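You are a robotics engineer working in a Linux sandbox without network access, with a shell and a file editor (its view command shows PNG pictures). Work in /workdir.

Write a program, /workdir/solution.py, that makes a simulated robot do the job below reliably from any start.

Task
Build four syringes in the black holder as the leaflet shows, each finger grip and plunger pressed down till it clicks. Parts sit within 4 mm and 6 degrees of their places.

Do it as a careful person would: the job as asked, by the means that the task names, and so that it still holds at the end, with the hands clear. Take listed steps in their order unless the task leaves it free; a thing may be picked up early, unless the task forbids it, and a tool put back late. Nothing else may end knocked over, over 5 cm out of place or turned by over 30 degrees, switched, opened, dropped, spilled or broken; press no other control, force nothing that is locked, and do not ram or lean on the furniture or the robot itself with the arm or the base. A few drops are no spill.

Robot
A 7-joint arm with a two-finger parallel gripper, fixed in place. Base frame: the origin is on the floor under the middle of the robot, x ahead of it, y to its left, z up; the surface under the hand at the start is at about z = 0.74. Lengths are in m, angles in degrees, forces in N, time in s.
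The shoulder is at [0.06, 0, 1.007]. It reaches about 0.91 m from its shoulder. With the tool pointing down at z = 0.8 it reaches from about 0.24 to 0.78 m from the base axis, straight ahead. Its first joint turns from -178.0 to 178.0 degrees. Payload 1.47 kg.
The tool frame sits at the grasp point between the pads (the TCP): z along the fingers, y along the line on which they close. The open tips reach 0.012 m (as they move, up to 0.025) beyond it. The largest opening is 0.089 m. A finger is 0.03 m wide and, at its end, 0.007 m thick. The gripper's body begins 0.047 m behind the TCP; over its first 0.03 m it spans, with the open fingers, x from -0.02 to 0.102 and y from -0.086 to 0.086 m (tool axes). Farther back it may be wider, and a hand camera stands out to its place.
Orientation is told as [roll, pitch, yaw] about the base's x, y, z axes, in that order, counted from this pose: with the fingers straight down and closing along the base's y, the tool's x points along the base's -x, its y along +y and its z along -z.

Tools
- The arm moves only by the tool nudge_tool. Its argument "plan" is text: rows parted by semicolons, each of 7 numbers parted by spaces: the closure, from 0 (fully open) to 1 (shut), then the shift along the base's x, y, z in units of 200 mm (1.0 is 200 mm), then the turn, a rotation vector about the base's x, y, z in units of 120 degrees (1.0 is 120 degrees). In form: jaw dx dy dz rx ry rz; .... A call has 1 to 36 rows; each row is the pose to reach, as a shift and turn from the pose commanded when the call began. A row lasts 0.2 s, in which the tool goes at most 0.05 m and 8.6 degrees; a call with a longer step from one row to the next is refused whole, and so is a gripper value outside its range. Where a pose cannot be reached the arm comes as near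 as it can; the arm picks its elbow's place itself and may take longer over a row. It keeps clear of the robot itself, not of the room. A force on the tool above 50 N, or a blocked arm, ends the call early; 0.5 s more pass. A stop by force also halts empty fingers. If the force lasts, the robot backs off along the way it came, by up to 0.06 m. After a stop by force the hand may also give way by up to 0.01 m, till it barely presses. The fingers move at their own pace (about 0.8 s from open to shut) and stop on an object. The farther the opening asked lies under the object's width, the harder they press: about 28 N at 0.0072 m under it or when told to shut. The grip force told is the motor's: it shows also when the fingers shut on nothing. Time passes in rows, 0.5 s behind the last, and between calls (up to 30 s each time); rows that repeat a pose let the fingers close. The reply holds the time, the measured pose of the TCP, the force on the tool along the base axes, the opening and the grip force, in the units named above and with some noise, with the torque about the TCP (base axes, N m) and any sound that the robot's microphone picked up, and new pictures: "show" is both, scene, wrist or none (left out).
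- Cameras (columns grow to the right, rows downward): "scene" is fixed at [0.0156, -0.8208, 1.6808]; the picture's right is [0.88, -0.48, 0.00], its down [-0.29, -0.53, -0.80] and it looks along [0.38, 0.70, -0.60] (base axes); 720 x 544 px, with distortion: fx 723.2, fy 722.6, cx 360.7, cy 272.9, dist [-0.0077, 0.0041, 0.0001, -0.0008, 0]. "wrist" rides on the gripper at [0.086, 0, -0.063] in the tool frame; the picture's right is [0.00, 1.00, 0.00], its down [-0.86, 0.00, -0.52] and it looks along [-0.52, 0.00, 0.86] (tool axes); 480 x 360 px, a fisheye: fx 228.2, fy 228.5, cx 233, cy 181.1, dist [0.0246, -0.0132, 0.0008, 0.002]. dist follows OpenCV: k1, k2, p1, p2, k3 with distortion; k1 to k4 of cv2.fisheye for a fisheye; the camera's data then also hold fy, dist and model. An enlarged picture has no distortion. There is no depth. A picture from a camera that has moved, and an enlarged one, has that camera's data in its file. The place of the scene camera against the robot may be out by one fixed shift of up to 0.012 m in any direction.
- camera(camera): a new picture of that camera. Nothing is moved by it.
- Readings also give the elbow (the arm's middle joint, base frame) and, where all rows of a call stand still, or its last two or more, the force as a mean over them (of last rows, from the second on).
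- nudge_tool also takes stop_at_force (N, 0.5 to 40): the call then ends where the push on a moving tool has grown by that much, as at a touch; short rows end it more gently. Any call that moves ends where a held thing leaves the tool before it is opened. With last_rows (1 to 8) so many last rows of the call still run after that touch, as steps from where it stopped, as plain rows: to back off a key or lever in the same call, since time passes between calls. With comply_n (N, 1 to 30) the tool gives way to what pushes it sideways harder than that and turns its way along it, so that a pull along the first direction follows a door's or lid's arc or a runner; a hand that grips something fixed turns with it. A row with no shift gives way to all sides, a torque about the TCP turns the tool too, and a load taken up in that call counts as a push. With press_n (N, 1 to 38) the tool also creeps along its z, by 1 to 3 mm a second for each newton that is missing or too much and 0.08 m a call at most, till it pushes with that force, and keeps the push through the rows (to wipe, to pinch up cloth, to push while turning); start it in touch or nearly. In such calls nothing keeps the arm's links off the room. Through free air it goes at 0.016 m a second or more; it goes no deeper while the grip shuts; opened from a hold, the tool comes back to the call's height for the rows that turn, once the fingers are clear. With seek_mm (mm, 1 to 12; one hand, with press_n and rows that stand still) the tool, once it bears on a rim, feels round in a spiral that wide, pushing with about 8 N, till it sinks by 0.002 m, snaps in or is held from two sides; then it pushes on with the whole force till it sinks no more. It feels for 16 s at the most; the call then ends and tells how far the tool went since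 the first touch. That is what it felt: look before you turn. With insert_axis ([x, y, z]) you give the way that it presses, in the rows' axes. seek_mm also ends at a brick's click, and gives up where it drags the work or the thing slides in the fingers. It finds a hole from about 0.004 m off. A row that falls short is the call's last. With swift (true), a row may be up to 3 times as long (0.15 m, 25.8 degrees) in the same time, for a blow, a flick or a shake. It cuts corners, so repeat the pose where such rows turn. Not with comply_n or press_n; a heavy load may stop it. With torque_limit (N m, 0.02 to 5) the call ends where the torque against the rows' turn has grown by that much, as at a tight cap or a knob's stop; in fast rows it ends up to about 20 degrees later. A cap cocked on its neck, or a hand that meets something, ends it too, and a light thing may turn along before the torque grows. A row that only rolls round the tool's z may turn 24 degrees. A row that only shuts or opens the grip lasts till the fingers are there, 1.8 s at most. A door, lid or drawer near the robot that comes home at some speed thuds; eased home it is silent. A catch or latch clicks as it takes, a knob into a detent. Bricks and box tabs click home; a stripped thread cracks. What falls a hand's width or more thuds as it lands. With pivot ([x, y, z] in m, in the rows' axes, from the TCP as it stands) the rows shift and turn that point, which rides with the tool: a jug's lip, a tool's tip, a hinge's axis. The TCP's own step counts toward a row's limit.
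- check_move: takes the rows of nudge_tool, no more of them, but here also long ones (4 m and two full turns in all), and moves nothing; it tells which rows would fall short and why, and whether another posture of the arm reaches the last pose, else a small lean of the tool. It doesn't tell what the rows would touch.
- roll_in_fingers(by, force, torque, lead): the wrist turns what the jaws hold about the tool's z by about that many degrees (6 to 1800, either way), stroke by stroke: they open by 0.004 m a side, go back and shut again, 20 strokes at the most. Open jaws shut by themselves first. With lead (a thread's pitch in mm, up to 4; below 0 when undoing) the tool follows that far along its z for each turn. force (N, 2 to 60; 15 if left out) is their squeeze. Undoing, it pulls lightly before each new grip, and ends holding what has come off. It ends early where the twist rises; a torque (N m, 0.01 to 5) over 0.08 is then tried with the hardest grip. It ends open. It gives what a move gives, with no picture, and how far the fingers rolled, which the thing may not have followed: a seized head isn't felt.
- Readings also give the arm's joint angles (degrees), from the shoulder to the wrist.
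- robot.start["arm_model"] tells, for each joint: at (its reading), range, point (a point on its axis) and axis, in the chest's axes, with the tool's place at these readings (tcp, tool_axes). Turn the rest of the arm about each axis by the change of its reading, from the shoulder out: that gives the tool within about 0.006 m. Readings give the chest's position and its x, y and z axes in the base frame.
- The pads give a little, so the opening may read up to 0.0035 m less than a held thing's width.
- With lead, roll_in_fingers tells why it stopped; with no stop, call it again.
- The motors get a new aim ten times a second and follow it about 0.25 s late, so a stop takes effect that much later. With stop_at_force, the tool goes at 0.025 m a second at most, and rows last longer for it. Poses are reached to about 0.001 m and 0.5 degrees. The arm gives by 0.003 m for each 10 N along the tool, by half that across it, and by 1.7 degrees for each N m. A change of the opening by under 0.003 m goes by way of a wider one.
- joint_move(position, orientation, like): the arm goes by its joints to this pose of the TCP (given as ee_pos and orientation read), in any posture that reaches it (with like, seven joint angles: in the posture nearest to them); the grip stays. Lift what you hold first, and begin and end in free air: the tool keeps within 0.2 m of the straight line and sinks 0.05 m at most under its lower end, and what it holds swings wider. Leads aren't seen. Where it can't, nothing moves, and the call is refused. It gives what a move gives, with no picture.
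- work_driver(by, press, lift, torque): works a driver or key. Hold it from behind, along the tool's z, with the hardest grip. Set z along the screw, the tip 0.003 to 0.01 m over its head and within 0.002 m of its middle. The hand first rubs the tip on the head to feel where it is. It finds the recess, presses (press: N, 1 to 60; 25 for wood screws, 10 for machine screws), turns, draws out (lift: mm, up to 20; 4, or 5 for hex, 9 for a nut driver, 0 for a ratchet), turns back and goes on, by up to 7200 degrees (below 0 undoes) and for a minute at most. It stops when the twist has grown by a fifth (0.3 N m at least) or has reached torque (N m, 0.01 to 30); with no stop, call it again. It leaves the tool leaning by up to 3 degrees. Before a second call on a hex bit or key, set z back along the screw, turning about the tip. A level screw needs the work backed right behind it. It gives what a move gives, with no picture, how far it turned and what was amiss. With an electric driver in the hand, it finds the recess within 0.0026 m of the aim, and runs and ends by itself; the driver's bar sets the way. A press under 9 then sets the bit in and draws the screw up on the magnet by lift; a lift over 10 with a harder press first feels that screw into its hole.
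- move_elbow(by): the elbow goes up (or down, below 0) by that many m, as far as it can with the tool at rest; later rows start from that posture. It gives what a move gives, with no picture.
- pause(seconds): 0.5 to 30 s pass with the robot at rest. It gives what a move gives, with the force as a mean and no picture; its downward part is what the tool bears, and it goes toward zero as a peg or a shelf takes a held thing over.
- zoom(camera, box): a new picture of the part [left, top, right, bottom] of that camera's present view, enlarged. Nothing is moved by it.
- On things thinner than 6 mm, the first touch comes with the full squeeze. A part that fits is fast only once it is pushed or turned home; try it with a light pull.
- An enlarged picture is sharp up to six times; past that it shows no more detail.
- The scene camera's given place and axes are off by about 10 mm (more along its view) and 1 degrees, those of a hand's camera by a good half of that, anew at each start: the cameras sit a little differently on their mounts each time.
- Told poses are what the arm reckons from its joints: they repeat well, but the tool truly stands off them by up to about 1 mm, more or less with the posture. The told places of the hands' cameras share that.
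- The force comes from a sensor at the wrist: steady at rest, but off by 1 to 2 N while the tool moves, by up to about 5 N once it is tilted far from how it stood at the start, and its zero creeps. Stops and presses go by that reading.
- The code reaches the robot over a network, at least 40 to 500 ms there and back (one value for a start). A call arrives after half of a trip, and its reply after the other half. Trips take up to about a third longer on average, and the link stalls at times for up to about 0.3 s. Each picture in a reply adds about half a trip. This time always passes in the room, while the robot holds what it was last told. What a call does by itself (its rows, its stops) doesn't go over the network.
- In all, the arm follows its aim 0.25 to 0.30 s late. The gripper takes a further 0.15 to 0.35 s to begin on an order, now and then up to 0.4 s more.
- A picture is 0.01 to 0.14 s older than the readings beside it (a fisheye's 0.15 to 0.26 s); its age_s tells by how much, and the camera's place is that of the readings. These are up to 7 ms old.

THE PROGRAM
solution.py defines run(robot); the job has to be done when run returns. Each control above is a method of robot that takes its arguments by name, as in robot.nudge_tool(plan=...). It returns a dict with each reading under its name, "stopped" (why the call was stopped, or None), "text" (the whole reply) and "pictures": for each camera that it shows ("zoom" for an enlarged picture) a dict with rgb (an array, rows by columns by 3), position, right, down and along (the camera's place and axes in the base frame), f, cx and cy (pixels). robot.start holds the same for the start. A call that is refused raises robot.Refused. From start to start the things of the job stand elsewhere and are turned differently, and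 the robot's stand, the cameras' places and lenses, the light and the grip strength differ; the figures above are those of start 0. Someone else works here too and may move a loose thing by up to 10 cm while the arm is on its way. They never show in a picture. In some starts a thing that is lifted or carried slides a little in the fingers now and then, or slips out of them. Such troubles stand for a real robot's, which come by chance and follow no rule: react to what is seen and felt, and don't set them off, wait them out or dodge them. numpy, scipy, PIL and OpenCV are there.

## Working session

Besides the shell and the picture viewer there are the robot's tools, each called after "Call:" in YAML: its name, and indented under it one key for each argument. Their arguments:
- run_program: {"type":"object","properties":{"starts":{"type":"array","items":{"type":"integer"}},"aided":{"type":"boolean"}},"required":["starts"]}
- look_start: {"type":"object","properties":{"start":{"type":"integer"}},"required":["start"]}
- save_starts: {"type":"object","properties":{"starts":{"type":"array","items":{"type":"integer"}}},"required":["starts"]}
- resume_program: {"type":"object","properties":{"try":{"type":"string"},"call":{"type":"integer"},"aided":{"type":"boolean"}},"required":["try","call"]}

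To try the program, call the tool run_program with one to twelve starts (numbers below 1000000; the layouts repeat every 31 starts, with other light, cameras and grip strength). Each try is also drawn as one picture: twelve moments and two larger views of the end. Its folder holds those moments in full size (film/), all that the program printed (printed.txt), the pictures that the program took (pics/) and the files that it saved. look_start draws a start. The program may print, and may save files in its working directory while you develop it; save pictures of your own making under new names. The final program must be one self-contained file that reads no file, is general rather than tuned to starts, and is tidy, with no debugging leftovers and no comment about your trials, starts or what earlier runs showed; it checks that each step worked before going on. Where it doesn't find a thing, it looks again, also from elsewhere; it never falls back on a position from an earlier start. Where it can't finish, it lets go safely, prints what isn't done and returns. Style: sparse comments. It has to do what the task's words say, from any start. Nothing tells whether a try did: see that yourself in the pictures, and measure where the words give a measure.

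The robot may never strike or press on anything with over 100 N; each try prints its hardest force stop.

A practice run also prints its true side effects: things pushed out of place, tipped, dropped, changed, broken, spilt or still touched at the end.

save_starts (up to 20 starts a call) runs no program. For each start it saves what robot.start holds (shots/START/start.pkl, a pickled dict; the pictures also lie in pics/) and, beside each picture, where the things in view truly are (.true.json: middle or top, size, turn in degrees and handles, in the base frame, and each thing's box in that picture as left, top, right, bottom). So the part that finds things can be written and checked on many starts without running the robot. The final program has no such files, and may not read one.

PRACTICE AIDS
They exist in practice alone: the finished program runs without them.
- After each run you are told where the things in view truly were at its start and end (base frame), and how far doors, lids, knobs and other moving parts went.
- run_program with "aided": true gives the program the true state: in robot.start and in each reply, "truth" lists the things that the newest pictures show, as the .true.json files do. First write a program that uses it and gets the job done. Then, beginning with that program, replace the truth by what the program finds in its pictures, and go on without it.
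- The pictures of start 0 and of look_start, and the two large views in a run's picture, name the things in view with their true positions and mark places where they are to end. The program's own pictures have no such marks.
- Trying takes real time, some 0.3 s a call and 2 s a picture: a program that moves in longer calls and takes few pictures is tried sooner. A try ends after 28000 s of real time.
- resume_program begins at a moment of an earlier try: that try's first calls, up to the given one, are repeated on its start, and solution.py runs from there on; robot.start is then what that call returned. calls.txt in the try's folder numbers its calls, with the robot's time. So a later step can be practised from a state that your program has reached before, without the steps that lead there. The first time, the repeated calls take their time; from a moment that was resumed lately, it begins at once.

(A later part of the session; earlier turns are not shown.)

```bash
cd /workdir && cat src/c_find.py src/d_arm.py
```

```text
# ---------------------------------------------------------------- finding things

FLAT = np.array([0.008, 0.008, 0, 0, 0, 0.08])
STEADY = np.array([0.01, 0.01, 0.003, 0.01, 0.01, 0.1])


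def find_holder(views, table):
    """The holder's pose with x away from the robot, or None."""
    inner = np.repeat([(0, y, z) for y in SOCKETS for z in (0.03, 0.05)], 3, axis=0)
    outer = inner + [step for y in SOCKETS for _ in range(2)
                     for step in ((0.04, 0, -0.02), (-0.04, 0, -0.02), (0, -0.6 * y, -0.02) if abs(y) < 0.1
                                  else (0, 0.25 * y, -0.02))]
    seeds = flat_seeds(spots(views, "dark", 0.5, table + 0.04, 40000), [(0, y, 0.04) for y in SOCKETS])
    finds = search(contrast(views, "dark", inner, outer), seeds, FLAT * (1, 1, 1, 1, 1, 0.5), np.zeros(3), 0.03, 6, 0.25)
    if not finds:
        return None
    pose = finds[0][0]
    return pose if pose[:2, 0] @ pose[:2, 3] > 0 else pose @ frame(axes=turn(np.pi * Z))


def scatter(holder, low, high, turns, count):
    """Random level poses in a stretch of the table, given in the holder's frame."""
    places = np.column_stack([RNG.uniform(low, high, (count, 2)), np.zeros(count)])
    return holder @ frame(places, turn(RNG.uniform(-turns, turns, (count, 1)) * Z))


def find_leaflet(views, holder):
    """The frame in the middle of the leaflet's lower edge, x towards its back."""
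    def edges(step):
        points = [(y, step) for y in np.linspace(-0.19, 0.19, 12)]
        points += [(side * (0.21 - step), up) for side in (-1, 1) for up in np.linspace(0.02, 0.16, 5)]
        return np.array([y * Y + up * LEAFLET_LEAN for y, up in points])
    rough, fine = (contrast(views, "pale", edges(step), edges(-step)) for step in (0.01, 0.004))
    seeds, spread = scatter(holder, (0.03, -0.25), (0.33, 0.3), 0.6, 20000), FLAT * (1, 1, 1, 1, 1, 0.5)
    return [climb(fine, pose, spread / 2, 0 * Z) for pose, _ in search(rough, seeds, spread, 0 * Z, 0.05, 5, 0.1)[:1]]


def find_stand(views, holder):
    holes = np.array([(0, y, 0.055) for y in (-0.075, -0.025, 0.025, 0.075)])
    steps = [(x, y, 0) for x in (-0.015, 0.015) for y in (-0.013, 0.013)]
    inner = np.array([hole + step for hole in holes for step in steps] * 2)
    outer = np.vstack([np.repeat(holes, 4, axis=0), inner[:16] * (2.2, 1, 1)])
    seeds = flat_seeds(spots(views, "pale", 0.25, holder[2, 3] + 0.055, 30000), inner)
    return search(contrast(views, "pale", inner, outer), seeds, FLAT * 0.7, 0 * Z, 0.04, 12, 0.12)[:1]


def find_cases(views, holder):
    edge = np.array([(-0.07, y, 0.0) for y in np.linspace(-0.11, 0.11, 6)]
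                    + [(x, side * 0.125, 0.0) for x in (-0.05, -0.02, 0.01) for side in (-1, 1)])
    outward = np.where(edge[:, :1] < -0.06, -X, np.sign(edge[:, 1:2]) * Y)
    inner = np.vstack([edge - 0.01 * outward + 0.01 * Z, edge[6:] - 0.01 * outward[6:] + 0.08 * Z])
    outer = np.vstack([edge + 0.01 * outward, edge[6:] + 0.015 * outward[6:] + 0.085 * Z])
    seeds = scatter(holder, (0.2, -0.55), (0.45, 0.65), 0.5, 20000)
    return search(contrast(views, "brown", inner, outer), seeds, FLAT, 0 * Z, 0.24, 6, 0.2)[:2]


def grip_score(views):
    ring = circle(0.015, GRIP_H, 12)
    wings = np.array([(side * 0.0245, y, GRIP_H) for side in (-1, 1) for y in (-0.002, 0.002)] * 3)
    beside = ring[np.abs(ring[:, 1]) > 0.01]
    inner = np.vstack([ring, beside, wings])
    outer = np.vstack([ring * (0.1, 0.1, 0.7), beside * (1.8, 1.8, 0.5), wings[:8] * (1, 7.5, 0.5), wings[8:] * (1.45, 1, 0.5)])
    return contrast(views, "orange", inner, outer)


def find_grips(views, table, wanted):
    seeds = flat_seeds(spots(views, "orange", 0.6, table + GRIP_H, 20000), circle(0.015, GRIP_H))
    return search(grip_score(views), seeds[wanted(seeds[:, :3, 3])], (0.003, 0.003, 0.001, 0, 0, 0.3), 0 * Z,
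                  0.035, 16, 0.15, rounds=8, count=100)


def underhang(axes, profile):
    """How far the lowest point of a round part lies below its tip."""
    upness = axes[..., 2:]
    return (profile[:, 1] * np.sqrt(np.maximum(1 - upness ** 2, 0)) - profile[:, 0] * upness).max(-1)


def arcs(poses, eye, levels, radius, degrees):
    """Points on circles round the poses' z axes; 0 degrees faces the eye."""
    tip, axis, angles = poses[:, :3, 3], poses[:, :3, 2], np.radians(degrees)[:, None]
    side = unit(np.cross(axis, eye - tip))
    around = np.cos(angles) * np.cross(side, axis)[:, None] + np.sin(angles) * side[:, None]
    return tip[:, None, None] + np.reshape(levels, (-1, 1, 1)) * axis[:, None, None] + radius * around[:, None]


def drawn(view, signal, curves):
    """How well each point of the curves lies on a thin dark line."""
    pixels = view.project(curves)
    (x, y), lines = np.moveaxis(unit(np.gradient(pixels, axis=2)), -1, 0), view.read(signal, pixels)
    return lines[..., 0] * (y * y - x * x) - 2 * lines[..., 1] * x * y


def barrel_score(views, signal="lines", table=None, count=9):
    """Scores poses by a barrel's printed rings, the rim of its flange and its dark cap."""
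    def score(poses):
        total = 0
        for view in views:
            rings = drawn(view, signal, arcs(poses, view.eye, RINGS, BARREL_R, np.linspace(-60, 60, count))).mean(2)
            value = 0.5 * rings.mean(1) + 0.5 * np.sort(rings, 1)[:, 1:6].mean(1)
            if count > 3:
                rim = drawn(view, signal, arcs(poses, view.eye, 0.1064, 0.0153, np.arange(0, 360, 18)))
                cap = view.read("dark", view.project(arcs(poses, view.eye, (0.003, 0.006), 0.0085, (-90, 90))))
                core = view.read("dark", view.project(arcs(poses, view.eye, (0.003, 0.006), 0.003, (-60, 60))))
                value += 0.3 * rim.mean((1, 2)) + 0.3 * np.clip(core - cap, -0.1, 0.3).mean((1, 2))
            ends = view.project(apply(poses, RINGS[[0, -1], None] * Z))
            total = total + value * np.clip(np.linalg.norm(ends[:, 0] - ends[:, 1], axis=1) / 20 - 1.6, 0, 1)
        if table is None:
            return total / len(views)
        gap = poses[:, 2, 3] - underhang(poses[:, :3, 2], BARREL_PROFILE) - table
        return total / len(views) - 20 * np.maximum(np.abs(gap - 0.0045) - 0.006, 0)
    return score


def barrel_seeds(view, table, count, wanted):
    """Resting barrels with one of their thick rings on a dark line of the picture."""
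    lines = view.whole("lines")
    pixels = np.argwhere(cv2.magnitude(lines[..., 0], lines[..., 1]) > 0.3)[:, ::-1].astype(float)
    pixels = pixels[wanted(view.on_level(pixels, table + 0.01)) | wanted(view.on_level(pixels, table + 0.08))]
    if not len(pixels):
        return np.zeros((0, 4, 4))
    pixels = pixels[RNG.integers(len(pixels), size=count)]
    line = view.read("lines", pixels)
    angle = np.arctan2(line[:, 1], line[:, 0]) / 2
    ray = view.rays(pixels)
    across = unit(np.cross(ray, view.rays(pixels + np.column_stack([np.cos(angle), np.sin(angle)]))))
    level = unit(np.cross(across, Z)) * RNG.choice((-1, 1), (count, 1))
    steep = unit(Z - across * across[:, 2:])
    kind = RNG.uniform(size=(count, 1))
    slope = np.where(kind < 0.45, RNG.normal(0.02, 0.04, kind.shape), RNG.uniform(0, np.pi / 2, kind.shape))
    axis = np.where((kind > 0.8) & (np.abs(across[:, 2:]) < 0.2), Z, np.cos(slope) * level + np.sin(slope) * steep)
    front = unit(np.cross(np.cross(axis, -ray), axis))
    offset = RNG.choice(RINGS[::2], (count, 1)) * axis + BARREL_R * front
    height = table + RNG.choice((0, 0, PLATE), count) + underhang(axis, BARREL_PROFILE) + offset[:, 2]
    seeds = frame(view.on_level(pixels, height) - offset, axes_along(axis))
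    return seeds[wanted(apply(seeds, MIDDLE))]


def settle_barrel(views, pose, table=None, tries=1):
    """Refines a pose, minding that the rings also fit when shifted or, at rest, end for end."""
    wide, fine = barrel_score(views, "wide_lines", table), barrel_score(views, "lines", table)

    def refined(pose):
        pose = climb(wide, pose, (0.003,) * 3 + (0.04,) * 3, MIDDLE, 8)[0]
        return climb(fine, pose, (0.001,) * 3 + (0.012,) * 3, MIDDLE, 10)

    finds = [refined(pose)] if tries > 1 else []
    pose = finds[0][0] if finds else pose
    ends = [pose] + [pose @ frame((RINGS[0] + RINGS[-1]) * Z, turn(np.pi * X))] * (table is not None)
    trials = np.array([end @ frame(k * (RINGS[2] - RINGS[0]) / 2 * Z) for end in ends for k in range(-4, 5)])
    finds += [refined(trial) for trial in trials[np.argsort(-barrel_score(views, "wide_lines")(trials))[:tries]]]
    return max(finds, key=lambda find: find[1])


def seated_barrel(views, upright_pose):
    """Measures how a barrel leans in its socket."""
    def score_by(signal):
        def score(poses):
            total = 0
            for view in views:
                rings = drawn(view, signal, arcs(poses, view.eye, RINGS[4:], BARREL_R, np.linspace(-70, 70, 9)))
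                rim = drawn(view, signal, arcs(poses, view.eye, 0.1064, 0.0153, np.arange(0, 360, 12)))
                total = total + 0.5 * rings.mean((1, 2)) + 0.5 * rim.mean((1, 2))
            return total / len(views) - 30 * np.maximum(np.linalg.norm((poses - upright_pose)[:, :3, 3], axis=1) - 0.002, 0)
        return score
    pose = climb(score_by("wide_lines"), upright_pose, (0.001,) * 3 + (0.03, 0.03, 0), 0 * Z, 8)[0]
    return climb(score_by("lines"), pose, (0.0005,) * 3 + (0.008, 0.008, 0), MIDDLE, 8)


def find_barrels(views, table, wanted, count=150000, starts=40):
    """(pose, score) of the barrels that rest at wanted places, best first."""
    quick, seeds = barrel_score(views, "wide_lines", count=3), []
    for view in views * (count // 10000 // len(views)):
        some = barrel_seeds(view, table, 10000, wanted)
        if len(some):
            seeds.append(some[np.argsort(-quick(some))[:300]])
    if not seeds:
        return []
    finds = search(barrel_score(views, "wide_lines", table), np.concatenate(seeds), (0.003,) * 3 + (0.05,) * 3, MIDDLE,
                   0.025, starts, 0.1, rounds=8, count=100)
    finds = distinct([settle_barrel(views, pose, table) for pose, _ in finds[:14]], MIDDLE, 0.018, 0.15)
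    kept = []
    while finds and finds[0][1] > 0.15:
        kept.append(finds.pop(0))
        for view in views:
            view.erase(apply(kept[-1][0], revolved(BARREL_PROFILE[2:] * (1, 1.1))))
        score = barrel_score(views, "lines", table)
        finds = sorted(((pose, score(pose[None])[0]) for pose, _ in finds), key=lambda find: -find[1])
    for view in views:
        view.maps.clear()
    return kept


def plunger_score(views):
    """Scores poses by a plunger's blue stem and disc."""
    def score(poses):
        total = weight = 0
        for view in views:
            for levels, inside, outside, degrees in ((np.linspace(0.035, 0.085, 5), 0.002, 0.013, (-90, 90)),
                                                     (0.109, 0.008, 0.017, np.linspace(80, 280, 10))):
                inner, outer = (view.project(arcs(poses, view.eye, levels, r, degrees)) for r in (inside, outside))
                seen = view.sees(inner) & view.sees(outer)
                total = total + (seen * np.minimum(view.read("blue", inner) - view.read("blue", outer), 0.6)).sum((1, 2))
                weight = weight + seen.sum((1, 2))
        return total / (weight + 6)
    return score


def find_plungers(views, table, wanted):
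    places = spots(views, "blue", 0.5, table + RACK_FLOOR + PLUNGER_LEN, 6000)
    standing = frame(places - PLUNGER_LEN * Z)
    lying = flat_seeds(spots(views, "blue", 0.5, table + 0.011, 12000), np.outer(np.linspace(0.03, 0.11, 9), X) + 0.002 * Z)
    lying = lying @ frame(axes=turn((np.pi / 2 - 0.035) * Y))
    finds = []
    for seeds, spread in ((standing, (0.004, 0.004, 0, 0, 0, 0)), (lying, (0.004, 0.004, 0.001, 0.02, 0.02, 0.1))):
        finds += search(plunger_score(views), seeds[wanted(apply(seeds, MIDDLE))], spread, MIDDLE, 0.03, 12, 0.15,
                        rounds=8, count=100)
    return distinct(finds, MIDDLE, 0.025, 0.15)


# ---------------------------------------------------------------- the arm

def upright(yaw, tilt=0.0):
    """Tool axes: fingers down, the camera looking towards `yaw`; tilt raises the camera's side."""
    return turn(yaw * Z) @ turn(tilt * Y) @ DOWN


def lean_and_yaw(axes):
    lean = axes_along(-axes[..., 2])
    return turn_of(lean), heading((np.swapaxes(lean, -1, -2) @ axes @ DOWN)[..., 0])


class Kinematics:
    def __init__(self, start):
        model, chest = start["arm_model"], frame(start["chest position"], np.transpose(start["chest axes"]))
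        self.rest, self.limits = np.radians(model["at"]), np.radians(model["range"])
        self.points, self.axes = apply(chest, model["point"]), unit(model["axis"]) @ chest[:3, :3].T
        self.tool = chest @ frame(model["tcp"], Rotation.from_matrix(np.transpose(model["tool_axes"])).as_matrix())
        self.shoulder = self.points[1]
        self.wrist = apply(np.linalg.inv(self.tool), self.points[6])
        self.span = np.linalg.norm(self.points[3] - self.shoulder) + np.linalg.norm(self.points[5] - self.points[3]) + 0.07

    def forward(self, joints):
        links, chain = frame(self.points, turn(self.axes * (joints - self.rest)[:, None])) @ frame(-self.points), [frame()]
        for link in links:
            chain.append(chain[-1] @ link)
        before = np.array(chain[:-1])
        axes = (before[:, :3, :3] @ self.axes[..., None])[..., 0]
        points = (before[:, :3, :3] @ self.points[..., None])[..., 0] + before[:, :3, 3]
        return chain[-1] @ self.tool, points, axes

    def bearing(self, pose):
        return heading(pose[..., :3, 3] - self.shoulder)

    def roll(self, pose):
        """About what the last joint reads at this pose, up to whole turns."""
        return wrap(self.bearing(pose) - lean_and_yaw(pose[..., :3, :3])[1] - np.pi)

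    def solve(self, pose):
        """Joint angles for a pose with the elbow up, or None."""
        if np.linalg.norm(apply(pose, self.wrist - 0.097 * Z) - self.shoulder) > self.span:
            return None
        joints = np.array([self.bearing(pose), 0.3, 0, 1.5, 0, 1.2, np.clip(self.roll(pose), -2.8, 2.8)])
        low, high = self.limits[:, 0] + 0.12, self.limits[:, 1] - 0.12
        low[3] = 0.45
        for _ in range(40):
            tool, points, axes = self.forward(joints)
            error = np.append(pose[:3, 3] - tool[:3, 3], 0.3 * turn_of(pose[:3, :3] @ tool[:3, :3].T))
            if np.abs(error).max() < 5e-4:
                return joints
            slopes = np.vstack([np.cross(axes, tool[:3, 3] - points).T, 0.3 * axes.T])
            for _ in range(2):
                step = slopes.T @ np.linalg.solve(slopes @ slopes.T + 1e-4 * np.eye(6), error)
                slopes = slopes * ~(((joints <= low) & (step < 0)) | ((joints >= high) & (step > 0)))
            joints = np.clip(joints + step * min(1, 0.4 / np.abs(step).max(initial=1e-9)), low, high)
        return None


class Arm:
    def __init__(self, robot):
        self.robot, self.kinematics = robot, Kinematics(robot.start)
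        self.reading, self.lens = robot.start, robot.start["pictures"]["wrist"]
        self.aim, self.opening = self.pose, min(robot.start["width"], MAX_OPEN)
        self.mount = np.zeros(7)
        self.lens_pose = np.linalg.inv(self.pose) @ frame(self.lens["position"], self.view(self.lens).told_axes)
        self.sounds = []

    @property
    def pose(self):
        turned = Rotation.from_euler("xyz", self.reading["orientation"], degrees=True).as_matrix()
        return frame(self.reading["ee_pos"], turned @ DOWN)

    @property
    def joints(self):
        return np.radians(self.reading["joint angles"])

    @property
    def width(self):
        return self.reading["width"]

    @property
    def force(self):
        return np.array(self.reading.get("mean force", self.reading["wrist_force"]))

    def note(self, reply):
        self.reading = reply
        if reply.get("heard"):
            self.sounds.append(str(reply["heard"]))

    def plan(self, poses):
        rows = np.column_stack([np.full(len(poses), np.clip(1 - self.opening / MAX_OPEN, 0, 1)),
                                (poses[:, :3, 3] - self.aim[:3, 3]) / 0.2,
                                np.degrees(turn_of(poses[:, :3, :3] @ self.aim[:3, :3].T)) / 120])
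        return ";".join(" ".join(f"{value:.5f}" for value in row) for row in rows)

    def follow(self, corners, step=0.04, **options):
        """Moves through the poses; gives the reason if it was stopped on the way."""
        poses = between([self.aim, *corners, corners[-1]], step)[1:]
        while len(poses):
            swing = np.linalg.norm(turn_of(poses[:36, :3, :3] @ self.aim[:3, :3].T), axis=1)
            count = np.argmax(np.append(swing > 2.9, True))
            rows, poses = poses[:count], poses[count:]
            self.note(self.robot.nudge_tool(plan=self.plan(rows), **options))
            off = np.linalg.norm(self.pose[:3, 3] - rows[-1, :3, 3])
            if self.reading["stopped"] or (off > 0.004 and np.linalg.norm(self.force) < 3):
                self.aim = self.pose
                return self.reading["stopped"] or "fell short"
            self.aim = rows[-1]
        return None

    def go(self, corners, **options):
        stopped = self.follow(corners, **options)
        if stopped:
            raise Trouble(stopped)

    def set_opening(self, width):
        if abs(width - self.opening) > 1e-4:
            self.opening = width
            self.note(self.robot.nudge_tool(plan=self.plan(np.array([self.aim] * 3))))

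    def rest(self):
        self.note(self.robot.pause(seconds=0.5))
        self.aim = twisted(self.aim, 0.4 * twist_between(self.aim, self.pose), 0 * Z)

    def swing_to(self, pose, joints):
        angles = Rotation.from_matrix(pose[:3, :3] @ DOWN).as_euler("xyz", degrees=True)
        try:
            self.note(self.robot.joint_move(position=pose[:3, 3].tolist(), orientation=angles.tolist(),
                                            like=np.degrees(joints).tolist()))
        except self.robot.Refused:
            return False
        arrived = not self.reading["stopped"] and np.linalg.norm(self.pose[:3, 3] - pose[:3, 3]) < 0.004
        self.aim = pose if arrived else self.pose
        return arrived

    def view(self, picture):
        return View(picture, self.mount, self.pose, self.width)

    def picture(self):
        return self.view(self.robot.camera(camera="wrist")["pictures"]["wrist"])

    def blank(self):
        """The present view without taking a picture, to aim an enlarged one."""
        pose = self.pose @ self.lens_pose
        return self.view(dict(self.lens, position=pose[:3, 3], right=pose[:3, 0], down=pose[:3, 1], along=pose[:3, 2]))

    def enlarge(self, middle, half):
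        size = np.array(self.lens["rgb"].shape[1::-1])
        half = min(half, size[1] / 2)
        middle = np.clip(middle, half, size - half)
        box = np.round([*(middle - half), *(middle + half)]).astype(int).tolist()
        return self.view(self.robot.zoom(camera="wrist", box=box)["pictures"]["zoom"])

    def close_up(self, points, border=0.008):
        view = self.blank()
        pixels = view.project(points)
        extra = border * view.focal[0] / np.linalg.norm(points.mean(0) - view.eye)
        return self.enlarge((pixels.min(0) + pixels.max(0)) / 2, max(40, np.ptp(pixels, axis=0).max() / 2 + extra))

    def panorama(self, points, tile=120):
        """The plain picture, and a sharp one of the part of it that holds the points."""
        whole = self.picture()
        pixels = whole.project(points)
        pixels = pixels[whole.sees(pixels)]
        if not len(pixels):
            return whole, whole
        low, span = pixels.min(0), np.ptp(pixels, axis=0) + 1
        counts = np.ceil(span / tile)
        low = low - (counts * tile - span) / 2
        cells, shares = np.unique((pixels - low) // tile, axis=0, return_counts=True)
        cells = cells[shares >= min(shares.max(), 0.02 * len(pixels))]
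        return whole, stitched(whole, [self.enlarge(low + (cell + 0.5) * tile, tile / 2 + 1) for cell in cells], 4)
```

```bash
cd /workdir && cat src/e_move.py src/f_parts.py src/h_plan.py
```

```text
# ---------------------------------------------------------------- getting about

def viewpoint(target, azimuth, slant, height, tilt=0.0):
    """The tool pose from which the camera sees a target `height` below it, `slant` off the vertical."""
    axes = upright(azimuth, tilt)
    eye = target + height * (Z - np.tan(slant) * turn(azimuth * Z) @ X)
    return frame(eye - axes @ LENS, axes)


def between(corners, spacing):
    """Poses along straight moves from corner to corner."""
    poses = [corners[0]]
    for start, goal in zip(corners, corners[1:]):
        twist = twist_between(start, goal)
        count = int(max(np.linalg.norm(twist[:3]) / spacing, np.linalg.norm(twist[3:]) / 0.14)) + 1
        poses += [twisted(start, twist * (i + 1) / count, 0 * Z) for i in range(count)]
    return np.array(poses)


class Mover(Arm):
    """Moves the hand up out of the parts, across above them and down again."""

    def __init__(self, robot):
        super().__init__(robot)
        self.table = TABLE
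        self.solids = []
        self.load = np.zeros((0, 3))

    def body(self):
        return np.vstack([hand_points(self.width), self.load])

    def raised(self, pose, body, extra=0.0):
        return shifted(pose, max(0, self.table + CEILING + extra - apply(pose, body)[:, 2].min()) * Z)

    def drawn_in(self, pose, pull):
        out = (pose[:3, 3] - self.kinematics.shoulder) * (1, 1, 0)
        return shifted(pose, -unit(out) * np.clip(np.linalg.norm(out) - 0.33, 0, pull))

    def space(self, poses, body):
        return room(self.solids, apply(poses, body)).min(-1)

    def possible(self, pose, body):
        return self.space(pose, body) > 0 and self.kinematics.solve(pose) is not None

    def options(self, tools, costs, body):
        """Indices of the tool poses that are free and within reach, the most comfortable first."""
        lean, roll = angle_between(tools[:, :3, 2], -Z), np.abs(self.kinematics.roll(tools))
        lowest = (tools[:, 2, :3] @ body.T).min(1) + tools[:, 2, 3]
        kept = np.flatnonzero((lean < MAX_LEAN) & (roll < 2.85) & (lowest > self.table + 0.0012))
        if not len(kept):
            return
        space = np.concatenate([self.space(tools[some], body) for some in np.array_split(kept, len(kept) // 60 + 1)])
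        costs = (costs + lean ** 2 + 2 * np.maximum(roll - 2.3, 0))[kept] + 1.5 * np.maximum(1 - space / 0.02, 0)
        for i in np.argsort(costs):
            if space[i] > 0 and self.kinematics.solve(tools[kept[i]]) is not None:
                yield kept[i]

    def way_up(self, pose, body):
        """Corners that lead from a pose to above the parts, or None."""
        top, least = self.raised(pose, body), min(0.004, self.space(pose, body)) - 0.001
        for lift, pull in itertools.product((0.03, 0.005), (0, 0.02, 0.04, 0.07, 0.11)):
            corners = [pose, shifted(pose, min(lift, top[2, 3] - pose[2, 3]) * Z), self.drawn_in(top, pull)]
            if (self.space(between(corners, 0.015), body).min() > least
                    and all(self.kinematics.solve(corner) is not None for corner in corners[1:])):
                return corners
        return None

    def crossing(self, ends, rolls, body):
        """Poses between two ends that keep the last joint off its limit."""
        shoulder, states = self.kinematics.shoulder, []
        for pose, near in zip(ends, rolls):
            states.append([np.linalg.norm((pose[:3, 3] - shoulder)[:2]), self.kinematics.bearing(pose), pose[2, 3],
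                           near + wrap(self.kinematics.roll(pose) - near), *lean_and_yaw(pose[:3, :3])[0]])
        change = np.abs(np.diff(states, axis=0)[0])
        count = int(max(np.linalg.norm(change[:3] * (1, 0.7, 1)) / 0.04, (change[1] + change[3:].sum()) / 0.13)) + 2
        return [self.raised(frame((shoulder[0] + r * np.cos(bearing), shoulder[1] + r * np.sin(bearing), z),
                                  turn(lean) @ upright(bearing - roll - np.pi)), body)
                for r, bearing, z, roll, *lean in np.linspace(*states, count)]

    def cross(self, goal):
        """Rises and goes over to a pose above the parts; tells whether the arm got there."""
        body = self.body()
        up = self.way_up(self.aim, body) or [self.aim, self.raised(self.aim, body)]
        rolls = self.joints[6], self.kinematics.solve(goal)[6]
        for pull, extra in ((0, 0), (0.04, 0.02), (0.1, 0.04), (0.2, 0.08), (0.3, 0.14)):
            across = self.crossing([self.drawn_in(self.raised(end, body, extra), pull) for end in (up[-1], goal)],
                                   rolls, body)
            if all(self.possible(pose, body) for pose in across[1:-1:2]):
                break
        stopped = self.follow(up[1:] + across + [goal])
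        if stopped and "short" not in stopped:
            raise Trouble(stopped)
        return not stopped

    def unwind(self):
        """Brings the arm to its plain posture, high above the table."""
        bearing = self.kinematics.bearing(self.pose)
        home = frame(self.kinematics.shoulder * (1, 1, 0) + 0.42 * turn(bearing * Z) @ X + (self.table + 0.33) * Z,
                     upright(bearing - np.clip(self.joints[6], -2.2, 2.2) - np.pi))
        self.cross(home)
        if self.pose[2, 3] > self.table + 0.28:
            self.swing_to(home, self.kinematics.solve(home))

    def travel(self, goal):
        down = self.way_up(goal, self.body())
        if down is None:
            raise Trouble("there is no free way")
        if not self.cross(down[-1]) or np.abs(self.joints[[0, 2, 4]]).max() > 2.0:
            self.unwind()
            if not self.cross(down[-1]):
                raise Trouble("the arm fell short")
        if np.abs(down[-1] - goal).max() > 1e-4:
            self.go(down[-2::-1], step=0.02)
        self.rest()


# ---------------------------------------------------------------- the parts

Hold = collections.namedtuple("Hold", "pose width gape")


def pinches(width, levels, swings, pads, spins):
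    """Poses of a part in the tool's frame, and their costs.

    The pads touch it at a level of its axis, which is swung about their line of closing;
    `pads` lists where on them they do so, as side, depth and cost.
    """
    poses, costs = [], []
    for level, swing, (side, depth, cost) in itertools.product(levels, np.radians(swings), pads):
        pinch = frame((side, 0, finger_reach(width) - depth), turn(swing * Y) @ DOWN) @ frame(-level * Z)
        poses.append(pinch @ frame(axes=turn(np.outer(spins, Z))))
        costs.append(np.full(len(spins), cost + swing ** 2 + 20 * abs(level - levels[0])))
    return width, np.concatenate(poses), np.concatenate(costs)


class Part:
    """A part and where it was last seen.

    Each kind tells how it is found (`find`), measured (`fit`) and held (`holds`), how high it
    sits in the holder (`seat`), how far above that it is just clear of it (`entry`) and how
    much higher again it is measured (`rise`).
    """

    def __init__(self, pose):
        self.pose, self.sure, self.failed = pose, False, []

    @property
    def middle(self):
        return apply(self.pose, self.pivot)

    @property
    def points(self):
        return apply(self.pose, self.hull)

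    def gap(self, other):
        return np.linalg.norm(self.middle - other.middle)


class Rod(Part):
    """A long part; it is pinched by the rim of its head, or by its body to be laid elsewhere."""
    pivot, spins = MIDDLE, np.radians(np.arange(0, 360, 15))

    def solids(self):
        return [Solid(self.pose, self.length / 2 * Z, (self.radius, self.length / 2), 0.004),
                Solid(self.pose, (self.length - 0.002) * Z, (self.head, 0.002), 0.004)]

    def holds(self):
        spins = self.spins - heading(self.pose[2, :2])
        pads = [(0, 0.013, 0)] + [(side * x, depth, cost) for side in (-1, 1)
                                  for x, depth, cost in ((0.005, 0.009, 0.4), (0.009, 0.006, 0.9))]
        yield pinches(2 * self.head, [self.length - 0.0015], (-90, -15, 0, 15, 30, 45, 60, 90), pads, spins)
        yield pinches(2 * self.radius, (0.06, 0.045, 0.075, 0.033, 0.085), (-90, -75, 75, 90), [(0, 0.007, 0)], spins)

    def ups(self, hold):
        """Its own directions that can point up when it is put down from a hold."""
        towards = unit(-hold.pose[2, :3] * (1, 1, 0) + 1e-6 * X)
        return Z, unit(towards + (self.head - self.radius) / 0.085 * Z)

    def move_to(self, pose):
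        """Takes a new pose, but not its spin, which means nothing."""
        axes = self.pose[:3, :3]
        self.pose = frame(pose[:3, 3], axes @ axes_along(axes.T @ pose[:3, 2]))


class Barrel(Rod):
    name, length, radius, head, looks = "barrel", BARREL_LEN, BARREL_R, FLANGE_R, 2
    seat, entry, rise = PLATE, SOCKET_TOP - PLATE, 0.04
    hull = revolved(BARREL_PROFILE)

    @staticmethod
    def find(views, sharp, table, wanted):
        finds = [find for view in sharp for find in find_barrels([view], table, wanted)]
        return distinct(finds, MIDDLE, 0.018, 0.15)

    def fit(self, views, table=None):
        pose, score = settle_barrel(views, self.pose, table, 4)
        if score > 0.22:
            self.move_to(pose)
        return score > 0.22


class Plunger(Rod):
    name, length, radius, head, looks = "plunger", PLUNGER_LEN, 0.008, DISC_R, 1
    seat, entry, rise = PLATE + PLUNGER_SEAT, BARREL_LEN + GRIP_H - GRIP_SINK - PLUNGER_SEAT, 0.04
    hull = revolved([(0, 0.007), (0.004, 0.009), (0.05, 0.008), (0.107, DISC_R), (PLUNGER_LEN, DISC_R)])

    @staticmethod
    def find(views, sharp, table, wanted):
        return find_plungers(views, table, wanted)

    def fit(self, views, table=None):
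        racked = table is not None and self.pose[2, 2] > 0.98
        spread = np.array((0.006, 0.006, 0.002, 0.02, 0.02, 0.5) if racked else (0.006,) * 3 + (0.12, 0.12, 0.5))
        pose = climb(plunger_score(views), self.pose, spread * 0.7, MIDDLE, rounds=6, count=100)[0]
        fits = [fit_outline(views, PLUNGER_SHAPE[:2 if racked else 3], start @ frame(axes=turn(spin * Z)), spread)
                for start, spin in ((self.pose, 0), (pose, 0.8))]
        pose, share = max(fits, key=lambda fit: fit[1])
        if share > 0.55:
            self.move_to(pose)
        return share > 0.55


class Grip(Part):
    name, pivot, spins, looks = "finger grip", GRIP_H / 2 * Z, np.radians((90, 270)), 1
    seat, entry, rise = PLATE + BARREL_LEN - GRIP_SINK, GRIP_SINK, 0.07
    hull = np.vstack([cylinder(GRIP_R, 0, GRIP_H)[::3], box_points((-WING, -0.008, 0), (WING, 0.008, GRIP_H), 1)])

    def solids(self):
        return [Solid(self.pose, self.pivot, (GRIP_R, GRIP_H / 2), 0.003),
                Solid(self.pose, self.pivot, (WING, 0.008, GRIP_H / 2), 0.003)]

    def holds(self):
        pads = [(0, 0.0034, 0)] + [(side * 0.008, depth, cost) for side in (-1, 1)
                                   for depth, cost in ((0.0014, 0.5), (0, 0.9))]
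        for width, spins in ((2 * GRIP_R, (0, 16, 32, 148, 164)), (2 * WING, (90,))):
            yield pinches(width, [GRIP_H / 2], (-28, -14, 0, 14, 28), pads, np.radians(np.add.outer(spins, (0, 180)).ravel()))

    def ups(self, hold):
        return Z,

    def move_to(self, pose):
        self.pose = pose

    @staticmethod
    def find(views, sharp, table, wanted):
        return find_grips(views, table, wanted)

    def fit(self, views, table=None):
        pose = climb(grip_score(views), self.pose, (0.004, 0.004, 0.001, 0, 0, 0.2), self.pivot, rounds=6, count=100)[0]
        fits = [fit_outline(views, GRIP_SHAPE, start, np.array((0.006,) * 3 + (0.1, 0.1, 0.2))) for start in (self.pose, pose)]
        pose, share = max(fits, key=lambda fit: fit[1])
        if share > 0.55:
            self.pose = pose
        return share > 0.55


KINDS = Barrel, Grip, Plunger


# ---------------------------------------------------------------- choosing holds and places

class Planner(Bench):
    def seats(self, kind):
        """(socket, pose) of each way in which a part of a kind can sit in the holder."""
        return [(y, self.holder @ frame((0, y, kind.seat), turn(spin * Z)))
                for y, stack in self.built.items() if len(stack) == KINDS.index(kind) for spin in kind.spins]

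    def can_leave(self, tool, hand, load):
        """Whether the empty hand can come and go along its axis, and the laden one rise."""
        arm, hover = self.arm, backed(tool, HOVER)
        return (arm.space(between([hover, tool], 0.012), hand).min() > 0 and arm.possible(hover, hand)
                and arm.way_up(hover, hand) and arm.way_up(tool, np.vstack([hand, load])))

    def plan_seat(self, part, hold):
        """The best (socket, pose) for a part that is held so, or None."""
        arm, seats = self.arm, self.seats(type(part))
        hand = hand_points(hold.width, hold.width + 0.01)
        tools = np.array([pose for _, pose in seats]) @ np.linalg.inv(hold.pose)
        costs = RNG.uniform(0, 0.1 + 0.5 * len(part.failed), len(tools))
        costs += 0.1 * np.abs(arm.kinematics.roll(tools)) + 0.4 * (tools[:, :3, 0] @ self.holder[:3, 1]) ** 4
        for other in self.loose_of(type(part)):
            if other is not part:
                costs += 12 * np.maximum(0.15 - np.linalg.norm((tools[:, :3, 3] - other.middle)[:, :2], axis=1), 0)
        self.mind([part] + [other for y, _ in seats for other in self.built[y][-1:]])
        for i in arm.options(tools, costs, hand):
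            above = shifted(tools[i], (part.entry + part.rise) * Z)
            if arm.possible(backed(tools[i], HOVER), hand) and arm.way_up(above, np.vstack([hand, apply(hold.pose, part.hull)])):
                return seats[i]
        return None

    def picks(self, part, ignore=(), more=()):
        """The holds by which a part can be taken from where it is, best first."""
        for width, poses, costs in part.holds():
            hand, tools = hand_points(width, width + 0.01), part.pose @ np.linalg.inv(poses)
            for tool in part.failed:
                costs = costs + 3 * np.maximum(1 - np.linalg.norm(tools[:, :3, :3] - tool[:3, :3], axis=(1, 2)), 0)
            self.mind([part, *ignore], more)
            for i in self.arm.options(tools, costs, hand):
                self.mind([part, *ignore], more)
                if self.can_leave(tools[i], hand, apply(poses[i], part.hull)):
                    spare = np.clip(self.arm.space(tools[i], hand) - 0.003, 0, 0.005)
                    yield Hold(poses[i], width, width + 0.01 + 2 * spare)

    def plan_pick(self, part):
        """The best hold by which a part can be both taken and seated, or None."""
        holds = (hold for hold in self.picks(part) if angle_between(hold.pose[:3, 2], -Z) < MAX_LEAN)
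        return next((hold for hold in itertools.islice(holds, 12) if self.plan_seat(part, hold)), None)

    def handy(self, part):
        """Whether a part can be taken and seated with the wrist well off its limit."""
        hold = self.plan_pick(part)
        return hold is not None and abs(self.arm.kinematics.roll(part.pose @ np.linalg.inv(hold.pose))) < 2.2

    def cramped(self, grip):
        """Whether barrels in all the sockets would leave too little room to take a grip."""
        barrels = [Solid(self.holder, (0, y, 0.06), (FLANGE_R, 0.06), 0.008) for y in SOCKETS]
        return next(self.picks(grip, self.loose_of(Barrel), barrels), None) is None

    def free_places(self, part, hold):
        """Poses in which a held part can rest on a clear stretch of the table, best first."""
        arm, hand = self.arm, hand_points(hold.width, hold.width + 0.01)
        self.mind()
        spots = apply(self.holder, list(itertools.product(np.arange(-0.28, 0.13, 0.03), np.arange(-0.4, 0.5, 0.03), [0.01])))
        reach = np.linalg.norm((spots - arm.kinematics.shoulder)[:, :2], axis=1)
        clear = room(arm.solids, spots[:, None] + circle(0.06, 0, 8)).min(1)
        costs = 30 * np.maximum(0.08 - clear, 0) + 8 * np.abs(reach - 0.38) + np.linalg.norm(spots - part.middle, axis=1)
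        poses, prices = [], []
        for i, up, yaw in itertools.product(np.argsort(costs)[:12], part.ups(hold), np.radians(np.arange(0, 360, 30))):
            axes = turn(yaw * Z) @ axes_along(up).T
            poses.append(frame((*(spots[i] - axes @ part.pivot)[:2], arm.table - (part.hull @ axes[2]).min()), axes))
            prices.append(costs[i] + RNG.uniform())
        tools = np.array(poses) @ np.linalg.inv(hold.pose)
        for i in arm.options(shifted(tools, 0.002 * Z), np.array(prices), hand):
            self.mind()
            if self.can_leave(tools[i], hand, apply(hold.pose, part.hull)):
                yield poses[i]
```

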